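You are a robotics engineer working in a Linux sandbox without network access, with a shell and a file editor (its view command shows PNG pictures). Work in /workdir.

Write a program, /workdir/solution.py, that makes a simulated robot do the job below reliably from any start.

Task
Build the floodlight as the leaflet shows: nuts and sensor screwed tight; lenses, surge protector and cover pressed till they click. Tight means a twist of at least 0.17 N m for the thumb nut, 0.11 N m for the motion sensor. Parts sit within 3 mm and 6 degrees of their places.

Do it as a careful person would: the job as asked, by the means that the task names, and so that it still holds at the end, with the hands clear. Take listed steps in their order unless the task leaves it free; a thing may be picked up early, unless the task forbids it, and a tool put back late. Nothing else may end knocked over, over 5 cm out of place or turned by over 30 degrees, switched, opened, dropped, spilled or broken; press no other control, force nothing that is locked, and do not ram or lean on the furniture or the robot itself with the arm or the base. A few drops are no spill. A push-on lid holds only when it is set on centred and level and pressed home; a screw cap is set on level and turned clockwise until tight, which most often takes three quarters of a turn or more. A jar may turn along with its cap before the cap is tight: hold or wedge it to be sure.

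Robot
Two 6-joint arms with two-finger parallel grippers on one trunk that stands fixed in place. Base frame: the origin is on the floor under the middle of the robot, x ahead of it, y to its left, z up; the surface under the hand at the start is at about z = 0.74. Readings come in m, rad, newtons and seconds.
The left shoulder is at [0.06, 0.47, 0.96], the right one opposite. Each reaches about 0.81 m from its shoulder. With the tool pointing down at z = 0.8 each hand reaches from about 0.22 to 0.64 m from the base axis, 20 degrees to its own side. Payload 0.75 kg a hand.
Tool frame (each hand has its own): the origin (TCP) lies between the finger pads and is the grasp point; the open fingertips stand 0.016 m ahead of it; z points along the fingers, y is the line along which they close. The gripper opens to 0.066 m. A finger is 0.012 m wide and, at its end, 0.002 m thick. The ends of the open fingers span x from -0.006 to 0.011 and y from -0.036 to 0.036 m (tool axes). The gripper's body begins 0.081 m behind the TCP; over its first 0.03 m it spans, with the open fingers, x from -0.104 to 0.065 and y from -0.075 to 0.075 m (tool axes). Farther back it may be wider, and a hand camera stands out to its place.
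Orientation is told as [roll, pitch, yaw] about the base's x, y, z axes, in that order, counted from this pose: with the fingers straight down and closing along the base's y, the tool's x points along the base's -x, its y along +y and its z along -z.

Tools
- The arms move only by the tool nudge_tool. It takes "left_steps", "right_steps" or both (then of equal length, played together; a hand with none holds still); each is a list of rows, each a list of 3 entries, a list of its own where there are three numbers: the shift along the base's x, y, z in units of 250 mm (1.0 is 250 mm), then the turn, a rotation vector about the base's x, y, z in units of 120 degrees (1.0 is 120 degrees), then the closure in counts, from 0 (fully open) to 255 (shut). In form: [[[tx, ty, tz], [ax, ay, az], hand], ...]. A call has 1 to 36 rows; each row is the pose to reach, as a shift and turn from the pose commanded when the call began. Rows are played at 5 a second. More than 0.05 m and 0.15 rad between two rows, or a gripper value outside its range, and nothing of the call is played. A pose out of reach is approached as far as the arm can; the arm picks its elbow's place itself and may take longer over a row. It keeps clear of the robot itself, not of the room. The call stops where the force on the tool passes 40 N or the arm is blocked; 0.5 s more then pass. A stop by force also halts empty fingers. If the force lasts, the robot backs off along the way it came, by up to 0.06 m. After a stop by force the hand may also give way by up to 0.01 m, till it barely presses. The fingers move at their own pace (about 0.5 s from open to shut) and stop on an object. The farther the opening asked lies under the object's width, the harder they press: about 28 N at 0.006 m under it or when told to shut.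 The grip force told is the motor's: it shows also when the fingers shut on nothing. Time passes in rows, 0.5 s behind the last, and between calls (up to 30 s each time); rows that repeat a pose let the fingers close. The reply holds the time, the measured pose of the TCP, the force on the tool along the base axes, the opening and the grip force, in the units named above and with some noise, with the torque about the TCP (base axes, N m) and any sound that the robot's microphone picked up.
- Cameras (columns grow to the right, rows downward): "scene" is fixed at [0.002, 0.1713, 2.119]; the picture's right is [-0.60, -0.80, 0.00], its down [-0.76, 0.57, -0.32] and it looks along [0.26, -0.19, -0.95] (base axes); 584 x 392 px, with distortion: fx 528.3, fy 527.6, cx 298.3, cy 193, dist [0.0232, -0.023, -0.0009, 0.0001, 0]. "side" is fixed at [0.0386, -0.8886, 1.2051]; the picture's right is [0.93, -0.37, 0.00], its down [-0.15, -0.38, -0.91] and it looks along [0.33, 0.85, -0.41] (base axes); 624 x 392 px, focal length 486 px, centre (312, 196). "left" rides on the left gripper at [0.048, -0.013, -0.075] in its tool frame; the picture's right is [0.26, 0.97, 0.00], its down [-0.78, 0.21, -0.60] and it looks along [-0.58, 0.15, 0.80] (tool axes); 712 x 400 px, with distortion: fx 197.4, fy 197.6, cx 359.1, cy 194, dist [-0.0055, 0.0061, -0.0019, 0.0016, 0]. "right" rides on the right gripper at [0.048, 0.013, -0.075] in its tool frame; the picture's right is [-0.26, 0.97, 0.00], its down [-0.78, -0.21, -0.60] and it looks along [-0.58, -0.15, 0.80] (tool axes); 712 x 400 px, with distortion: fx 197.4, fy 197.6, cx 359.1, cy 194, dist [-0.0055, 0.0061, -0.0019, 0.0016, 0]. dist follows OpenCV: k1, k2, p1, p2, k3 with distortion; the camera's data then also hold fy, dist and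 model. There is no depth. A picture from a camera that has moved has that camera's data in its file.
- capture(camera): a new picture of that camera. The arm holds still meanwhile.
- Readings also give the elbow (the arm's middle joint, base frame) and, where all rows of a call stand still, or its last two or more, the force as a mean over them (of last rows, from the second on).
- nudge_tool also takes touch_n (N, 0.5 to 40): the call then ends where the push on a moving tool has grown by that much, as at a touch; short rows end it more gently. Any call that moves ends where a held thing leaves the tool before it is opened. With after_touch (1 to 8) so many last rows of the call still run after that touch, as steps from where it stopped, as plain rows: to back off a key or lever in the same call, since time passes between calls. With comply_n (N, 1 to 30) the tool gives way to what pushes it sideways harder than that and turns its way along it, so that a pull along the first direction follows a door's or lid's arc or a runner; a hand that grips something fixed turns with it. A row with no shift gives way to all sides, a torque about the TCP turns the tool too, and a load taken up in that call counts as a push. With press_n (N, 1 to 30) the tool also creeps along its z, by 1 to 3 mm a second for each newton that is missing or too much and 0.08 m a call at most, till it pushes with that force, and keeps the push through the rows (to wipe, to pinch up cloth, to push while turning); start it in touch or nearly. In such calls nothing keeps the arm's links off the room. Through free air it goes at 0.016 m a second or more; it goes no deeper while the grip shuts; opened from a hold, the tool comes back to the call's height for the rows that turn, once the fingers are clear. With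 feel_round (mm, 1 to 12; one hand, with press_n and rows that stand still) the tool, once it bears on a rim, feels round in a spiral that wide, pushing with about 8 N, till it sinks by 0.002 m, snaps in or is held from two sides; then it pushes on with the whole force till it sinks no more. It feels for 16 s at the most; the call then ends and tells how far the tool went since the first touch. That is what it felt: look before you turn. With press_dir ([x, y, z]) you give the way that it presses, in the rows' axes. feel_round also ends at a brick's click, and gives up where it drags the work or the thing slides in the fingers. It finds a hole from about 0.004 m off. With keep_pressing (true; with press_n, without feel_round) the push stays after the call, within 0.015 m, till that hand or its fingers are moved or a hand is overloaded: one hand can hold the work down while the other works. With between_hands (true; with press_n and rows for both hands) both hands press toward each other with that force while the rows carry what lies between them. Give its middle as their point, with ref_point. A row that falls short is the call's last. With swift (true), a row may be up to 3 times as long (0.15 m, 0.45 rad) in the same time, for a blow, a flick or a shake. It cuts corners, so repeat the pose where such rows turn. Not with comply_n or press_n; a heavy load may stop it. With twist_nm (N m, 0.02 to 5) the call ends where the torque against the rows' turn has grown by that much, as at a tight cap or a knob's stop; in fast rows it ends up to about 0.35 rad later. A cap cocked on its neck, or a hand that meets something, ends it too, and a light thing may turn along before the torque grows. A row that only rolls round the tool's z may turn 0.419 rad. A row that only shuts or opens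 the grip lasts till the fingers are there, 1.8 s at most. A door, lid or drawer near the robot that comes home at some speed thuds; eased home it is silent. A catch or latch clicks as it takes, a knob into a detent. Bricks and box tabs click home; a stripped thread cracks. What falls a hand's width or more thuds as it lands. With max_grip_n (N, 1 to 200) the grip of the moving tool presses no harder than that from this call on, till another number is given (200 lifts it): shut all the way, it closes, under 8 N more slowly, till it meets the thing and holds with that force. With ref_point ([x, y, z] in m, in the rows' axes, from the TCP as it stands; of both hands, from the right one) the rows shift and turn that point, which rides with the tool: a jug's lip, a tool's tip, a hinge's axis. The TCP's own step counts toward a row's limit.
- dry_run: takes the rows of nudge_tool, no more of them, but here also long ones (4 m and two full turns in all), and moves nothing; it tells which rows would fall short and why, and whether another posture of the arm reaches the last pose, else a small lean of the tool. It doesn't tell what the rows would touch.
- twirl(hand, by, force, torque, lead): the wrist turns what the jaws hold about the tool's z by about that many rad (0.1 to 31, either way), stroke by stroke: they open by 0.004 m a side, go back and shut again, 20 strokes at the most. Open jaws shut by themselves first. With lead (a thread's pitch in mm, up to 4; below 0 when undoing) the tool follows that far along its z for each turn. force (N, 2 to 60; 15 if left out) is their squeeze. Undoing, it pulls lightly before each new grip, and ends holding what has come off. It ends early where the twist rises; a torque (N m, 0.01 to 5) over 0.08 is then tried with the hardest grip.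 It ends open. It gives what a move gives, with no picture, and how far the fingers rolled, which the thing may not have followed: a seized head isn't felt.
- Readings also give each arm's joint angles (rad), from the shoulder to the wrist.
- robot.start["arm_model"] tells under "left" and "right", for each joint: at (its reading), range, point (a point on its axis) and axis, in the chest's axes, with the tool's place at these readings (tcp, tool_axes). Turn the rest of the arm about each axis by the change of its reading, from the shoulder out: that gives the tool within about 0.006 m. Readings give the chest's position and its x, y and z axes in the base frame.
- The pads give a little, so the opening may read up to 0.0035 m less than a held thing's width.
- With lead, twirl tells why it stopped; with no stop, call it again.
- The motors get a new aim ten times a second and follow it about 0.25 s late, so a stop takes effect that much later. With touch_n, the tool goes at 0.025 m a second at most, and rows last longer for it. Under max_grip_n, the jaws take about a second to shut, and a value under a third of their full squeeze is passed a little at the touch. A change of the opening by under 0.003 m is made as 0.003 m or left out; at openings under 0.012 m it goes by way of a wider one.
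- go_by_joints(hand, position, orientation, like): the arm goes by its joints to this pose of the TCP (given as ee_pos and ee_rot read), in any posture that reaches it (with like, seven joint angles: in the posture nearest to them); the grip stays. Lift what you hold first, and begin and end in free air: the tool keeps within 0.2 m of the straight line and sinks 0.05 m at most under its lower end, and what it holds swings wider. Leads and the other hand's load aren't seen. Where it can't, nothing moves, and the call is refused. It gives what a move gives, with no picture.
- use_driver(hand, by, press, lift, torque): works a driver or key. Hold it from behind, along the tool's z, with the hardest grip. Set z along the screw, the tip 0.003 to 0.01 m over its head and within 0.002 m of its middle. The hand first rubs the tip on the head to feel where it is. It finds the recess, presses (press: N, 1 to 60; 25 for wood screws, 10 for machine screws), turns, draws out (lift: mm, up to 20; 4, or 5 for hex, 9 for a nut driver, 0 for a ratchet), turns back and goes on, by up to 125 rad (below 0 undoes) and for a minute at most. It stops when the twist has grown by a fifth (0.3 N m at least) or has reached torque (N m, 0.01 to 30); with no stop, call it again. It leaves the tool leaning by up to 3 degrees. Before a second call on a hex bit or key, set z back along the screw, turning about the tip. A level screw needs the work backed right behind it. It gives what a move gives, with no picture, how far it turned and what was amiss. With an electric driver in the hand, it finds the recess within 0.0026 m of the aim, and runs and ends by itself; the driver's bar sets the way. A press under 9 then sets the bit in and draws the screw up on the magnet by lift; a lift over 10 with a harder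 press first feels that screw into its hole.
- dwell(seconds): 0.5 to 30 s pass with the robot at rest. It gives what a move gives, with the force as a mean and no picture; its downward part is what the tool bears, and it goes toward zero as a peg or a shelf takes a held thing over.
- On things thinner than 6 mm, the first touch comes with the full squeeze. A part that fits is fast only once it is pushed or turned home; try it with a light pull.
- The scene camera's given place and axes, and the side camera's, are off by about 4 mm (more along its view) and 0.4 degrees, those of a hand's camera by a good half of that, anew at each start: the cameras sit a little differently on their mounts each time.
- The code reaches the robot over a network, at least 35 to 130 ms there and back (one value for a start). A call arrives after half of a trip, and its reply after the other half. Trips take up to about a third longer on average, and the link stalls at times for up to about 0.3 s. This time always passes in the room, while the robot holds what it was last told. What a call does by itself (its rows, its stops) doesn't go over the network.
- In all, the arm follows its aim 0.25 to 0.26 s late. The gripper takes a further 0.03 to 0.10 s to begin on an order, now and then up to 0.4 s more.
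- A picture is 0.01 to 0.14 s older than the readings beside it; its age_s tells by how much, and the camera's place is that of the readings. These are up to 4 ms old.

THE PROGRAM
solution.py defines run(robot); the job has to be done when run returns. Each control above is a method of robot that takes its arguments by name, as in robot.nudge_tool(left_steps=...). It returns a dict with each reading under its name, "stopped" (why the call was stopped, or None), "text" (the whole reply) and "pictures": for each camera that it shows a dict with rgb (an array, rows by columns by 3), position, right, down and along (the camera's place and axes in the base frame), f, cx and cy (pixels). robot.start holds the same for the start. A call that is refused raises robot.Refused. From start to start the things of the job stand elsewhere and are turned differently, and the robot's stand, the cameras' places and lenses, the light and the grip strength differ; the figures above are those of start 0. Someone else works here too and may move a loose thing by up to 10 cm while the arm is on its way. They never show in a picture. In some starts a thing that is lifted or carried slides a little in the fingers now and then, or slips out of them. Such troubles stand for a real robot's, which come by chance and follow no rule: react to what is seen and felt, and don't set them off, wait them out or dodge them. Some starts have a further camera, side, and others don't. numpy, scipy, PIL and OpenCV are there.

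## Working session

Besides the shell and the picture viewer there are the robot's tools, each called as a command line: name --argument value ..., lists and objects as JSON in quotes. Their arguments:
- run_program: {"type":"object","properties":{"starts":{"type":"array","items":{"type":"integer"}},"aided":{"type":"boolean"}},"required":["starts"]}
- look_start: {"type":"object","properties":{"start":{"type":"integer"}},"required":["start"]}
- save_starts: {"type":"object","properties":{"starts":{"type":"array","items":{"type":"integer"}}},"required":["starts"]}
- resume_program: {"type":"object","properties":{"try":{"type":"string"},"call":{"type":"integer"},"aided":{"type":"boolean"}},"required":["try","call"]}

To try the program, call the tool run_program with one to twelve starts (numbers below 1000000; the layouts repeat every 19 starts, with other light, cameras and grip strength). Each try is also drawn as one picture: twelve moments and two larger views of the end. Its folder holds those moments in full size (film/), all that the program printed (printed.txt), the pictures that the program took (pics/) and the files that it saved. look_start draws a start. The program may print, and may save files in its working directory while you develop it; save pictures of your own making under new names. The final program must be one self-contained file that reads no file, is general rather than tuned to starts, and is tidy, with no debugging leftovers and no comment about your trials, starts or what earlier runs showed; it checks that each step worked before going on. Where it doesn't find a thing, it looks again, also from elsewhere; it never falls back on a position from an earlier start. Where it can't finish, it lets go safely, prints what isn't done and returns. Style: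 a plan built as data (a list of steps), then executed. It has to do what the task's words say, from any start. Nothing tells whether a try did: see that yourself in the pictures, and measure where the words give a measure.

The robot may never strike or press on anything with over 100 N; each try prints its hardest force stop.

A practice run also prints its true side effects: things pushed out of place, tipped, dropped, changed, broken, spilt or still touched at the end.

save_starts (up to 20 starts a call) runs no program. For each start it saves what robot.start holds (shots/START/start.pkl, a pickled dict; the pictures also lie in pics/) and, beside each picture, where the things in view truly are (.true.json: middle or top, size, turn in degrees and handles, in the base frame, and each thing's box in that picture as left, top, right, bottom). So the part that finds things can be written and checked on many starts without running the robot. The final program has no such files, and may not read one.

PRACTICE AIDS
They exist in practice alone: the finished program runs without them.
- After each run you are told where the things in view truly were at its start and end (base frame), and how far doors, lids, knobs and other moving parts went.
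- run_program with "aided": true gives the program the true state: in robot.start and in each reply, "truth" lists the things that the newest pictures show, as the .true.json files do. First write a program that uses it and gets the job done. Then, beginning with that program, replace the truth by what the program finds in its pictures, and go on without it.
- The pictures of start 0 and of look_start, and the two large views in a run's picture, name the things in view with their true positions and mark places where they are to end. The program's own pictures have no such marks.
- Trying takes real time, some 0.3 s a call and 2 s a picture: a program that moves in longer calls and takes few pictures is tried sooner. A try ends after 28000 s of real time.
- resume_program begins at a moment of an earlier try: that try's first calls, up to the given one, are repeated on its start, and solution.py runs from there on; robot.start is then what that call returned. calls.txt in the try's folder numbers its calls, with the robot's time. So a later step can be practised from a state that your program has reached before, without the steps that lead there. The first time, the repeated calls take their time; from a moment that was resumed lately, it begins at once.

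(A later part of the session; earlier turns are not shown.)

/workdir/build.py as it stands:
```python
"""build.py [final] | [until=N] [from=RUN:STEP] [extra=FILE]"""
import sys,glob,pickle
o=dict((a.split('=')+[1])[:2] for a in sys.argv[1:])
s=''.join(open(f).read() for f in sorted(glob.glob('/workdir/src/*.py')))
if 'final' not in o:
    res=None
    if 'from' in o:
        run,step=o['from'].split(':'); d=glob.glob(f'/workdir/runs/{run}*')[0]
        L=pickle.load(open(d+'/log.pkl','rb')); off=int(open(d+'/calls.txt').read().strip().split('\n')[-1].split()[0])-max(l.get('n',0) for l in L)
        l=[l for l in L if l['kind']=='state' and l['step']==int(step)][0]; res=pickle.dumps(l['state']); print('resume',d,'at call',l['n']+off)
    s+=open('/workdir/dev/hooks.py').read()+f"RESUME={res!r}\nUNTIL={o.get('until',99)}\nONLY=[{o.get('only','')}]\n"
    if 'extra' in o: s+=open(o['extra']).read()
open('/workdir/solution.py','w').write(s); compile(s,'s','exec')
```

```bash
cd /workdir && cat src/a_geom.py src/b_shapes.py
```

```text
"""Builds the floodlight in the order of its leaflet.

The fixed camera tells roughly where things lie. Each hand camera then fits edge models to what it
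sees: the floodlight's body and the fingers calibrate the arm, and the part in the fingers tells how
it is held. The soft joints are steered one by one across their friction.

Lengths are millimetres, angles radians and poses 4 x 4 matrices. A part's frame has its origin in
the middle of its underside, z up and y along its longer side.
"""
import contextlib
import functools
import itertools
import re
from dataclasses import dataclass, replace

import cv2
import numpy as np
from scipy.optimize import linear_sum_assignment, linprog
from scipy.sparse.csgraph import shortest_path
from scipy.spatial import ConvexHull
from scipy.spatial.transform import Rotation

DEG = np.pi / 180
TABLE = 740.0
UP = np.array([0.0, 0.0, 1.0])


class Trouble(Exception):
    """A step has not worked."""


# ---------------------------------------------------------------------------------------- geometry

def pose(shift=(0, 0, 0), turn=(0, 0, 0)):
    """The pose with that origin and that rotation vector or matrix."""
    result = np.eye(4)
    turn = np.array(turn, float)
    result[:3, :3] = turn if turn.ndim == 2 else cv2.Rodrigues(turn)[0]
    result[:3, 3] = shift
    return result


def level(x, y, z, yaw=0.0):
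    return pose((x, y, z), (0, 0, yaw))


def raised(frame, height):
    return level(0, 0, height) @ frame


def inverse(frame):
    return pose(-frame[:3, 3] @ frame[:3, :3], frame[:3, :3].T)


def carry(frame, points):
    return np.asarray(points) @ frame[:3, :3].T + frame[:3, 3]


def rotation_vector(matrix):
    return Rotation.from_matrix(matrix[:3, :3]).as_rotvec()


def twist(frame):
    """A pose as six numbers: its shift and its rotation vector."""
    return np.r_[frame[:3, 3], rotation_vector(frame)]


def untwist(six):
    return pose(six[:3], six[3:])


def difference(goal, start):
    """The shift and the turn from one pose to another, along the base's axes."""
    return np.r_[goal[:3, 3] - start[:3, 3], rotation_vector(goal[:3, :3] @ start[:3, :3].T)]


def heading(frame):
    """The turn about the upright axis, whichever side is up."""
    sense = np.where(frame[..., 2, 2] < 0, -1, 1)
    return np.arctan2(frame[..., 1, 0] - sense * frame[..., 0, 1], frame[..., 0, 0] + sense * frame[..., 1, 1])


def wrapped(angle):
    return (angle + np.pi) % (2 * np.pi) - np.pi


def slant(frame):
    return np.arccos(np.clip(frame[..., 2, 2], -1, 1))


def apart(first, second):
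    """The distance between two poses as seen from above."""
    return np.linalg.norm(first[:2, 3] - second[:2, 3])


def near(first, second, distance, angle):
    miss = difference(first, second)
    return np.linalg.norm(miss[:3]) < distance and np.linalg.norm(miss[3:]) < angle


def unit(vectors):
    return vectors / (np.linalg.norm(vectors, axis=-1, keepdims=True) + 1e-12)


def spread(x, y, z, roll, pitch, yaw):
    """The covariance of a twist from its deviations in millimetres and degrees."""
    return np.diag([x, y, z, roll * DEG, pitch * DEG, yaw * DEG]) ** 2


FINGERS_DOWN = pose(turn=(0, np.pi, 0))


# ------------------------------------------------------------------------------------------ shapes

def line_samples(start, end, step):
    start, end = np.array(start, float), np.array(end, float)
    count = int(np.linalg.norm(end - start) / step + 0.5)
    shares = (np.arange(count)[:, None] + 0.5) / max(count, 1)
    return start + shares * (end - start), np.tile(unit(end - start), (count, 1))


def circle_samples(centre, radius, height, step):
    angles = np.linspace(0, 2 * np.pi, max(6, int(2 * np.pi * radius / step)), endpoint=False)
    cos, sin = np.cos(angles), np.sin(angles)
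    return np.c_[centre + radius * np.c_[cos, sin], np.full(len(cos), height)], np.c_[-sin, cos, 0 * cos]


def slab_span(eye, rays, low, high):
    """Where rays enter and leave the room between parallel planes."""
    first, second = (low - eye) / rays, (high - eye) / rays
    return np.minimum(first, second), np.maximum(first, second)


def tube_span(eye, rays, centre, radius):
    """Where rays enter and leave an endless upright tube."""
    offset = eye[:2] - centre
    square, linear = (rays[:, :2] ** 2).sum(1), rays[:, :2] @ offset
    under_root = linear ** 2 - square * (offset @ offset - radius ** 2)
    root = np.sqrt(np.maximum(under_root, 0))
    return np.where(under_root > 0, (-linear - root) / square, np.inf), (root - linear) / square


class Block:
    """An upright box (two half sizes) or cylinder (a radius), with its rough colours and its holes."""

    def __init__(self, centre, half, heights, top, side=None, holes=()):
        self.centre, self.half = np.array(centre, float), np.array(half, float)
        self.low, self.high = heights
        self.top = np.ones(3) * top
        self.side = self.top / 2 if side is None else np.ones(3) * side
        self.holes = holes

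    def moved(self, x, y, z):
        holes = [(np.add(centre, (x, y)), radius) for centre, radius in self.holes]
        return Block(self.centre + (x, y), self.half, (self.low + z, self.high + z), self.top, self.side, holes)

    def cast(self, eye, rays, up):
        """The depth and the colour at which each ray meets the block, which is lit from above."""
        lid, floor = slab_span(eye[2], rays[:, 2], self.low, self.high)
        if self.half.ndim:
            near, far = slab_span(eye[:2], rays[:, :2], self.centre - self.half, self.centre + self.half)
            near, far = near.max(1), far.min(1)
        else:
            near, far = tube_span(eye, rays, self.centre, self.half)
        depth, on_top = np.maximum(near, lid), lid >= near
        depth[(depth > np.minimum(far, floor)) | (depth < 0)] = np.inf
        for centre, radius in self.holes:
            near, far = tube_span(eye, rays, np.array(centre), radius)
            inside = on_top & (near < lid) & (lid < far)
            depth[inside] = np.where(far < floor, far, np.inf)[inside]
            on_top &= ~inside
        light = on_top * np.sign(eye[2] - self.low) * up[2]
        if abs(up[2]) < 0.9:
            outward = (eye[:2] + np.minimum(depth, 1e6)[:, None] * rays[:, :2] - self.centre) / self.half
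            light += ~on_top * ((np.trunc(1.001 * outward) if self.half.ndim else outward) @ up[:2])
        return depth, self.side + np.clip(light, 0, 1)[:, None] * (self.top - self.side)

    def curves(self, eye, step):
        """Points and tangents on all that may show as an edge from the eye."""
        if self.half.ndim:
            corners = self.centre + self.half * [(1, 1), (-1, 1), (-1, -1), (1, -1)]
        else:
            offset = eye[:2] - self.centre
            opening = np.arccos(min(1.0, self.half / np.linalg.norm(offset)))
            angles = np.arctan2(offset[1], offset[0]) + np.array([-opening, opening])
            corners = self.centre + self.half * np.c_[np.cos(angles), np.sin(angles)]
        for corner in corners:
            yield line_samples((*corner, self.low), (*corner, self.high), step)
        for height in (self.high, self.low) if self.high - self.low > 1 else (self.high,):
            for centre, radius in self.holes:
                yield circle_samples(centre, radius, height, step)
            if self.half.ndim:
                for start, end in zip(corners, np.roll(corners, 1, 0)):
                    yield line_samples((*start, height), (*end, height), step)
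            else:
                yield circle_samples(self.centre, self.half, height, step)


class Hull:
    """The convex hull of some corners: it hides what lies behind it, but has no edges to be fitted."""

    def __init__(self, corners, colour):
        self.planes, self.colour = ConvexHull(corners).equations, np.ones(3) * colour

    def cast(self, eye, rays, up):
        slopes = rays @ self.planes[:, :3].T + 1e-9
        depths = -(self.planes[:, :3] @ eye + self.planes[:, 3]) / slopes
        near, far = np.where(slopes < 0, depths, 0).max(1), np.where(slopes > 0, depths, np.inf).min(1)
        return np.where(near < far, near, np.inf), np.tile(self.colour, (len(rays), 1))

    def curves(self, eye, step):
        return ()


def cast(scene, eye, rays):
    """The depth and the colour that a scene, a list of (shape, pose) pairs, has along each ray."""
    depth, colour = np.full(len(rays), np.inf), np.tile(WOOD, (len(rays), 1))
    for shape, frame in scene:
        local_eye, local_rays = carry(inverse(frame), eye), rays @ frame[:3, :3] + 1e-12
        for solid in shape:
            own_depth, own_colour = solid.cast(local_eye, local_rays, frame[2, :3])
            nearer = own_depth < depth
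            depth[nearer], colour[nearer] = own_depth[nearer], own_colour[nearer]
    return depth, colour


def walls(centre, half, thickness, heights):
    """The four walls of a rim or a pocket."""
    (x, y), (depth, width), inset = centre, half, thickness / 2
    return [block for sign in (-1, 1) for block in (
        Block((x + sign * (depth - inset), y), (inset, width), heights, 135, 55),
        Block((x, y + sign * (width - inset)), (depth, inset), heights, 135, 55))]


def dome(radius, base, top, colour, layers):
    """Half an ellipsoid as a stack of discs."""
    angles = np.arange(1, layers + 1) / (layers + 1) * np.pi / 2
    return [Block((0, 0), radius * np.cos(a), (base, base + (top - base) * np.sin(a)), colour, colour)
            for a in angles]


def finger_corners(opening):
    """The corners of each finger in the tool's frame."""
    corners = [(x, y, 17) for x in (-2.5, 11) for y in (-0.7, 3.5)]
    corners += [(-14.5, -0.7, -56), (-14.5, 30, -56), (25, -0.7, -40), (26, 30, -40)]
    return [(np.array(corners) + (0, opening / 2, 0)) * (1, side, 1) for side in (-1, 1)]


def finger_shape(opening):
    """Both fingers and their roots in the tool's frame."""
    outline = (-15, -53), (-15, -90), (33, -90), (33, -48), (26, -39)
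    roots = [[(x, side * (y + opening / 2), z) for x, z in outline for y in (-0.7, 48)] for side in (-1, 1)]
    return [Hull(corners, 42) for corners in finger_corners(opening) + roots]


def hand_points(tool, opening):
    """Points on the gripper's body, on the outside of the fingers, and all over the way that their tips close."""
    fingers = [(x, opening / 2 + 3 + 0.37 * back, FINGER_REACH - back)
               for back in (0, 8, 16, 23, 30, 50) for x in (-3 - back / 6, 3.5, 10 + back / 4)]
    tips = [(-3 + 0.56 * n, opening / 2 + 3 - 1.6 * (n % 6), FINGER_REACH) for n in range(24)]
    tips += [(x, opening / 2 + y, FINGER_REACH - 3) for x in (-6, 13) for y in (-4, 0)]
    housing = [(65, 18, -85), (57, 18, -81), (24, 75, -81), (-24, 75, -81), (26, 59, -55), (-26, 59, -55),
               (-60, 30, -95), (-104, 30, -100), (-104, 10, -100), (-104, 30, -140), (80, 40, -130), (80, 13, -130),
               (24, 75, -110), (-24, 75, -110)]
    points = np.array([(x, side * y, z, 1) for x, y, z in fingers + tips + housing for side in (-1, 1)])
    return points @ tool[..., :3, :].swapaxes(-1, -2)


def platform_distance(points):
    """How far these points keep off the platform that the arms stand on, which overhangs the table."""
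    return np.maximum(points[..., 0] - PLATFORM_EDGE, np.abs(points[..., 2] - 806) - 39).min(-1)


WOOD, COPPER = np.array([130.0, 98.0, 72.0]), (190, 140, 110)
IVORY, FROSTED, YELLOW, BRASS, GLARE = (220, 212, 198), (215, 222, 220), (235, 210, 70), (110, 70, 12), 240
ROW_X, STUD_Y, LENS_PITCH = -37.0, 88.0, 30.0
FLOOR_Z, PAD_Z, STUD_Z, POCKET_Z, BOSS_Z = 23.0, 33.0, 50.0, 29.0, 31.0
FULL_OPENING, FINGER_REACH, PLATFORM_EDGE = 66.1, 16.0, 178.0

PLATFORM_SHAPE = [Hull(list(itertools.product((-150, PLATFORM_EDGE), (-600, 600), (768, 832))), 60)]
LEAFLET_SHAPE = [Hull([(x, y, z) for x, z in ((-6, 0), (-6, 16), (130, 275), (200, 0)) for y in (-216, 216)], 230)]
MAT_SHAPE = [Block((0, 0), (100, 160), (2.9, 3), (62, 95, 72), (62, 95, 72))]
RACK_SHAPE = [Block((0, 0), (60, 70), (0, 6), WOOD), Block((0, 0), (82, 10), (0, 5), 200),
              *[Block((0, y), (60, 5), (6, 16), WOOD) for y in (-55, 55)]]
BODY_SHAPE = [
    Block((0, 0), (75, 125), (18, FLOOR_Z), 115, 55),
    Block((ROW_X, 0), (15.75, 99.8), (FLOOR_Z, PAD_Z), 225, 90),
    Block((38, -72), 10.9, (FLOOR_Z, BOSS_Z), 45, 42),
    Block((38, -72), 5, (BOSS_Z, 40), 45, 45),
    *[Block((ROW_X, y), 2.9, (PAD_Z, STUD_Z - 1), 160, 160) for y in (-STUD_Y, STUD_Y)],
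    *walls((0, 0), (75, 125), 2.5, (FLOOR_Z, 27.1)),
    *walls((38, 68.2), (20.7, 37.8), 1.8, (FLOOR_Z, POCKET_Z)),
    *walls((38, 6.1), (14.9, 14.9), 2.2, (FLOOR_Z, POCKET_Z)),
    Hull(list(itertools.product((-74, 74), (-124, 124), (3, 18))), 55),
    Hull(list(itertools.product((28, 48), (125, 144), (8, 26))), 55),
]
BOARD_PRINT = [Block((x, n * LENS_PITCH), (0.8, 12) if x else (3.5, 3.5), (3, 3.1), COPPER if x else YELLOW)
               for x in (-12, 0, 12) for n in range(-2, 3)]
BOARD_LOOKS = [[Block((0, 0), (22.1, 100.1), (0, 3), 240, 170, [((0, y), 3.3) for y in (-STUD_Y, STUD_Y)]), *details]
               for details in ([], BOARD_PRINT)]
PLATE_HOLES = [((0, y), 3.2) for y in (-STUD_Y, STUD_Y)] + [((0, n * LENS_PITCH), 10) for n in range(-2, 3)]
PLATE_LOOKS = [[Block((0, 0), (20, 100), (0, 6), top, 32, PLATE_HOLES)] for top in (70, 105)]
NUT_LOOKS = [[Block((0, 0), 12.15, (5, 12.2), top, BRASS), Block((0, 0), 11.3, (12.2, 13), top, top),
              Block((0, 0), 7, (0, 5), top, BRASS), Block((0, 0), 3, (-0.05, 13.05), (60, 40, 10))]
             for top in ((185, 130, 35), (240, 215, 95), GLARE)]
LENS_LOOKS = [[Block((0, 0), 12, (6.4, 15.3), FROSTED, 195), *dome(12.5, 15.3, 17.1, FROSTED, 3),
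               Block((0, 0), 9.8, (5.9, 6.4), 150, 150), Block((0, 0), 8.5, (0, 6.4), FROSTED, 150)]]
SURGE_LABELS = ([Block((x, 0), (2, 6.3), (24, 24.1), (190, 205, 235)) for x in (-3.2, 3.2)],
                [Block((0, y), (6.3, 2), (24, 24.1), (190, 205, 235)) for y in (-3.2, 3.2)])
SURGE_LOOKS = [[Block((0, 0), (11.75, 11.75), (0, 24), top, (35, 55, 100)), *label]
               for top in ((70, 105, 165), (140, 160, 215), GLARE) for label in SURGE_LABELS]
DRIVER_STRIPES = [Block((side * (18.05 - half), 0), (half, 35), (22, 22.1), (90, 135, 205), 130)
                  for half in (1.85, 1.1) for side in (-1, 1)]
DRIVER_LOOKS = [[Block((0, 0), (18, 35), (0, 22), 235, 130), stripe] for stripe in DRIVER_STRIPES]
COVER_LOOKS = [[Block((0, 0), (24, 60.5), (0, 30), 165, 85), Block((0, 0), (8.1, 35.1), (30, 30.1), YELLOW, YELLOW)]]
SENSOR_LOOKS = [[Block((0, 0), 16, (0, 14), 38, 32), Block((0, 0), 14, (14, 16), IVORY, IVORY),
                 *dome(14, 15.5, 29.3, IVORY, 8)]]
```

```bash
cd /workdir && cat src/c_vision.py src/f_chart.py; awk 'length>120' src/*.py
```

```text
# ------------------------------------------------------------------------------------------ vision

CHANNELS = np.array([[1 / 3, 1 / 3, 1 / 3], [1.2, -1.2, 0], [0.6, 0.6, -1.2]])


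@dataclass
class Edges:
    """Samples on the visible edges of a shape."""
    points: np.ndarray      # in the shape's frame
    pixels: np.ndarray
    normals: np.ndarray     # across the edge, in the picture
    contrast: np.ndarray    # the change of the channels that is expected along the normal
    slopes: np.ndarray      # pixels along the normal for each part of the shape's twist


@dataclass
class Fit:
    """Where a shape was found, how surely, and which share of its edges the picture bears out."""
    pose: np.ndarray
    covariance: np.ndarray
    score: float
    shape: list
    edges: float = 0.0      # how many samples of them are in view

    @property
    def evidence(self):
        """Unlike the score, this grows with the edges that are explained."""
        return max(self.score - 0.45, 0) * self.edges


def sample(image, pixels):
    grid = pixels.reshape(len(pixels), -1, 2).astype(np.float32)
    values = cv2.remap(image, grid, None, cv2.INTER_LINEAR, borderMode=cv2.BORDER_REPLICATE)
    return values.reshape(pixels.shape[:-1] + image.shape[2:])


class View:
    """A picture with its camera."""

    def __init__(self, picture):
        axes = np.array([picture["right"], picture["down"], picture["along"]]).T
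        self.pose = pose(np.array(picture["position"]) * 1000, rotation_vector(axes))
        self.focal = np.array([picture["f"], picture.get("fy", picture["f"])])
        self.centre = np.array([picture["cx"], picture["cy"]])
        self.distortion = picture.get("dist", np.zeros(5))
        self.rgb = np.asarray(picture["rgb"], np.float32)
        self.channels = (self.rgb @ CHANNELS.T).astype(np.float32)
        self.foreground = []

    def project(self, points):
        local = carry(inverse(self.pose), points)
        depth = np.maximum(local[..., 2], 1e-3)
        x, y = np.clip(local[..., 0] / depth, -3, 3), np.clip(local[..., 1] / depth, -3, 3)
        (k1, k2, p1, p2, k3), r = self.distortion, x * x + y * y
        gain = 1 + r * (k1 + r * (k2 + r * k3))
        return self.centre + self.focal * np.stack([x * gain + 2 * p1 * x * y + p2 * (r + 2 * x * x),
                                                    y * gain + 2 * p2 * x * y + p1 * (r + 2 * y * y)], -1)

    def shows(self, pixels):
        return ((pixels > 4) & (pixels < np.array(self.rgb.shape[1::-1]) - 5)).all(-1)

    def edges(self, shape, frame, scene):
        """The edges that the shape should show at that pose among the other things."""
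        eye = carry(inverse(frame), self.pose[:3, 3])
        step = 4 * np.linalg.norm(eye) / self.focal[0]
        points, tangents = map(np.vstack, zip(*[c for solid in shape for c in solid.curves(eye, step)]))
        seen = self.shows(self.project(carry(frame, points)))
        points, tangents = points[seen], tangents[seen]
        across = unit(np.cross(points - eye, tangents))
        pixels = self.project(carry(frame, points))
        motion = np.stack([self.project(carry(frame, points + d)) - pixels for d in np.eye(3) / 20], -1) * 20
        normals = unit(np.einsum("nij,nj->ni", motion, tangents))[:, ::-1] * (1, -1)
        normals *= np.sign(np.einsum("ni,nij,nj->n", normals, motion, across))[:, None]
        slopes = np.einsum("ni,nij->nj", normals, motion)
        rays = np.vstack([unit(points - eye) + side * across for side in (3e-4, -3e-4)]) @ frame[:3, :3].T
        depth, colour = cast([(shape, frame), *scene, *self.foreground], self.pose[:3, 3], rays)
        contrast = (colour[:len(points)] - colour[len(points):]) @ CHANNELS.T
        keep = depth.reshape(2, -1).min(0) > np.linalg.norm(points - eye, axis=1) - 1.2
        keep &= np.linalg.norm(contrast, axis=1) > 12
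        return Edges(points[keep], pixels[keep], normals[keep], contrast[keep],
                     np.c_[slopes, np.cross(points, slopes)][keep])

    def measure(self, edges, reach):
        """How far along its normal each edge really lies, and how strong it is."""
        steps = np.arange(-reach - 1.5, reach + 1.6, 0.5)
        normals = edges.normals[:, None, None]
        pixels = (edges.pixels[:, None, None] + normals * steps[:, None, None]
                  + normals[..., ::-1] * (1, -1) * np.array([[-1.5], [-0.5], [0.5], [1.5]]))
        profile = np.einsum("nsc,nc->ns", sample(self.channels, pixels).mean(2), unit(edges.contrast))
        rise = (profile[:, 4:] + profile[:, 3:-1] - profile[:, 1:-3] - profile[:, :-4]) / 3
        before, here, after, steps = rise[:, :-2], rise[:, 1:-1], rise[:, 2:], steps[3:-3]
        peaks = np.where((here >= before) & (here > after), np.maximum(here, 0), 0)
        offsets = steps + 0.25 * np.clip((before - after) / np.minimum(before - 2 * here + after, -1e-6), -1, 1)
        best = np.arange(len(peaks)), (peaks * np.exp(-(steps / reach) ** 2)).argmax(1)
        return offsets[best], peaks[best]

    def search(self, edges, frame, covariance, blur):
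        """The twist, drawn from that covariance, under which the edges suit the picture best."""
        random = np.random.default_rng(0)
        chosen = random.permutation(len(edges.points))[:250]
        points, wanted = edges.points[chosen], unit(edges.contrast[chosen])
        wanted = np.c_[wanted * edges.normals[chosen, :1], wanted * edges.normals[chosen, 1:]]
        weights = np.minimum(np.linalg.norm(edges.contrast[chosen], axis=1), 120)
        mean = np.zeros(6)
        for sigma in np.geomspace(blur, 1.0, int(3 + blur)):
            smooth = cv2.GaussianBlur(self.channels, (0, 0), sigma) * (sigma / 8)
            twists = random.multivariate_normal(mean, covariance, 600)
            moved = points @ Rotation.from_rotvec(-twists[:, 3:]).as_matrix() + twists[:, None, :3]
            pixels = self.project(carry(frame, moved))
            rise = np.concatenate([sample(cv2.Sobel(smooth, -1, *d), pixels) for d in ((1, 0), (0, 1))], -1)
            best = twists[np.argsort(np.tanh((rise * wanted).sum(2) / 14) @ weights)[-40:]]
            mean, covariance = best.mean(0), 1.3 * np.cov(best.T)
        return mean

    def fit(self, shape, frame, covariance, scene=()):
        """Finds a shape near the expected pose; the covariance is that of a twist in its own frame."""
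        edges = self.edges(shape, frame, scene)
        if len(edges.points) < 8:
            return Fit(frame, covariance, 0.0, shape)
        doubt = np.sqrt(np.einsum("ni,ij,nj->n", edges.slopes, covariance, edges.slopes).mean())
        change = self.search(edges, frame, covariance, min(0.7 * doubt, 7)) if doubt > 2 else np.zeros(6)
        prior = np.linalg.inv(covariance)
        for reach in (4, 3, 2, 2):
            edges = self.edges(shape, frame @ untwist(change), scene)
            if len(edges.points) < 8:
                return Fit(frame, covariance, 0.0, shape)
            offsets, strength = self.measure(edges, reach)
            misses = offsets
            for _ in range(6):
                weights = 1.5 * strength ** 2 / (strength ** 2 + 100) / (1 + (4 * misses / reach) ** 2)
                information = prior + edges.slopes.T @ (edges.slopes * weights[:, None])
                step = np.linalg.solve(information, edges.slopes.T @ (weights * offsets) - prior @ change)
                misses = offsets - edges.slopes @ step
            change = change + step
        borne_out = np.clip(strength / 6 - 0.3, 0, 1) * np.clip(2 - 1.5 * np.abs(misses), 0, 1)
        score, amount = np.average(borne_out, 0, np.minimum(np.linalg.norm(edges.contrast, axis=1) / 80, 1), True)
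        return Fit(frame @ untwist(change), np.linalg.inv(information), score, shape, amount)

    def find(self, looks, guesses, scene=(), convincing=0.75):
        """Tries guesses, each a pose and a covariance, till one convinces; a later one has to be clearly better."""
        best = None
        for frame, covariance in guesses:
            fit = max((self.fit(shape, frame, covariance, scene) for shape in looks), key=lambda fit: fit.score)
            if best is None or fit.score > best.score + 0.1:
                best = fit
            if best.score > convincing:
                break
        return best

# ------------------------------------------------------------------------------------------ search

CELL = 2.0


def grid_points(centre, half):
    """A level grid at about the height of the parts' tops."""
    xs, ys = (middle + CELL * np.arange(-int(way / CELL), int(way / CELL) + 1) for middle, way in zip(centre, half))
    return np.stack(np.broadcast_arrays(xs[:, None], ys, TABLE + 16), -1)


def blurred(image, width):
    return cv2.GaussianBlur(image.astype(np.float32), (0, 0), width / CELL)


def warmth(rgb):
    return np.log(rgb[..., 0] / rgb[..., 2])


def marks(rgb):
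    """How much greyer, brighter and yellower than the wood each colour is, from 0 to 1."""
    warmer = warmth(rgb) - warmth(WOOD)
    return np.clip(np.dstack([-5 * warmer - 0.6, rgb.mean(2) / 90 - 1.25, 4 * warmer - 0.6]), 0, 1).astype(np.float32)


class Chart:
    """A picture laid flat on the table and evened out by the colour of its wood."""

    def __init__(self, view, centre=(470, 0), half=(290, 600)):
        self.view, self.centre, self.points = view, centre, grid_points(centre, half)
        pixels = view.project(self.points)
        rgb = sample(view.rgb, pixels) + 1
        tint = np.log(rgb[..., :2] / rgb[..., 1:])
        brown = view.shows(pixels) & (warmth(rgb) > 0.16) & ((0 < tint) & (tint < 0.5)).all(-1)
        usual = np.median(tint[brown], 0) if brown.any() else 0
        wood = blurred(brown & (np.abs(tint - usual) < 0.1).all(-1), 3) > 0.8
        weights = np.dstack([wood] * 3) + 1e-5
        self.rgb = rgb * WOOD * blurred(weights, 40) / blurred(rgb * weights, 40)
        self.rgb[~np.pad(view.shows(pixels)[6:-6, 6:-6], 6)] = WOOD
        self.blank(view.foreground)

    def render(self, scene, points):
        eye = self.view.pose[:3, 3]
        depth, colour = cast(scene, eye, unit(points - eye).reshape(-1, 3))
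        return depth.reshape(points.shape[:2]), colour.reshape(points.shape)

    def blank(self, scene):
        """Paints out what is already known."""
        self.rgb[blurred(np.isfinite(self.render(scene, self.points)[0]), 3) > 0.1] = WOOD

    def blank_mat(self):
        self.rgb[blurred(self.rgb[..., 1] > 1.1 * self.rgb[..., ::2].max(2), 3) > 0.12] = WOOD

    def blank_unchanged(self, earlier):
        change = np.linalg.norm(blurred(np.log((self.rgb + 30) / (earlier.rgb + 30)), 1.5) @ CHANNELS.T, axis=-1)
        self.rgb[blurred(change > np.maximum(0.08, 0.3 * cv2.dilate(change, np.ones((7, 7)))), 3) < 0.55] = WOOD

    def match(self, kind):
        """The score and the level pose with which a large thing suits the chart best; its holes count most."""
        found, picture, height = [], cv2.pyrDown(marks(self.rgb)), TABLE + kind.rest
        for yaw in np.linspace(0, 2 * np.pi / kind.turns, (24 + kind.size[1] // 5) // kind.turns, endpoint=False):
            frame = level(*self.centre, height, yaw)
            half = np.round((np.abs(frame[:2, :2]) @ kind.size[:2] / 2 + 14) / (2 * CELL)) * 2 * CELL
            template = marks(self.render([(kind.looks[0], frame)], grid_points(self.centre, half)[::2, ::2])[1])
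            nearness = blurred(template.max(2), 4)
            window = np.float32((nearness > 0.06) + 6 * (nearness > 0.45) * (template.max(2) == 0))
            template = blurred(template, 1)
            common = sum(cv2.filter2D(picture[..., n], -1, template[..., n]) for n in range(3))
            scores = 2 * common / (cv2.filter2D((picture ** 2).sum(2), -1, window) + (template ** 2).sum())
            x, y, _ = self.points[::2, ::2].reshape(-1, 3)[scores.argmax()]
            found.append((scores.max(), level(x, y, height, yaw)))
        return max(found, key=lambda match: match[0])

    def spots(self):
        """The places of all small things that stand out, each with its traits."""
        odd = marks(self.rgb).max(2)
        scores = blurred(odd, 7) - blurred(odd, 16)
        peaks = (scores == cv2.dilate(scores, np.ones((17, 17)))) & (scores > 0.27)
        return [(point, self.traits(point)) for point in self.points[peaks]]

    def traits(self, point):
        """A spot's middle against its rim, its coldest tint, its darkest shade, its width and its squareness."""
        offsets = (self.points - point) @ (1, 1j, 0)
        rgb, offsets = self.rgb[np.abs(offsets) < 22], offsets[np.abs(offsets) < 22]
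        light, radius = rgb.mean(1), np.abs(offsets)
        rim = np.median(light[(radius > 6) & (radius < 10)])
        bright = np.clip(2 * (light - WOOD.mean()) / max(rim - WOOD.mean(), 20) - 0.5, 1e-6, 1) * (radius < 18)
        offsets = offsets - np.average(offsets, weights=bright)
        return np.array([light[radius < 4.5].min() / rim, np.percentile(warmth(rgb[radius < 18]), 5),
                         np.percentile(light, 4), 2 * CELL * np.sqrt(bright.sum() / np.pi),
                         abs(bright @ offsets ** 4) / (bright @ np.abs(offsets) ** 4)])

    def leaflet(self):
        """The pose of the leaflet's foot, with x pointing away from the robot."""
        bright = self.rgb.mean(2) > 150
        labels = cv2.connectedComponents(bright.astype(np.uint8))[1]
        sheet = bright & (labels == np.bincount(labels[bright], minlength=1).argmax())
        columns = np.flatnonzero(sheet.any(0))
        if len(columns) * CELL < 280:
            return None
        foot = self.points[sheet.argmax(0)[columns], columns]
        slope = np.median(foot[40:, 0] - foot[:-40, 0]) / (40 * CELL)
        offsets = foot[:, 0] - slope * foot[:, 1]
        return level(*foot[np.abs(offsets - np.median(offsets)) < 5, :2].mean(0), TABLE, -np.arctan(slope))
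```

```bash
cd /workdir && cp -r src src_043 && python3 build.py final && cp solution.py final_043.py && wc solution.py
```

```text
 1700 10594 86489 solution.py
```

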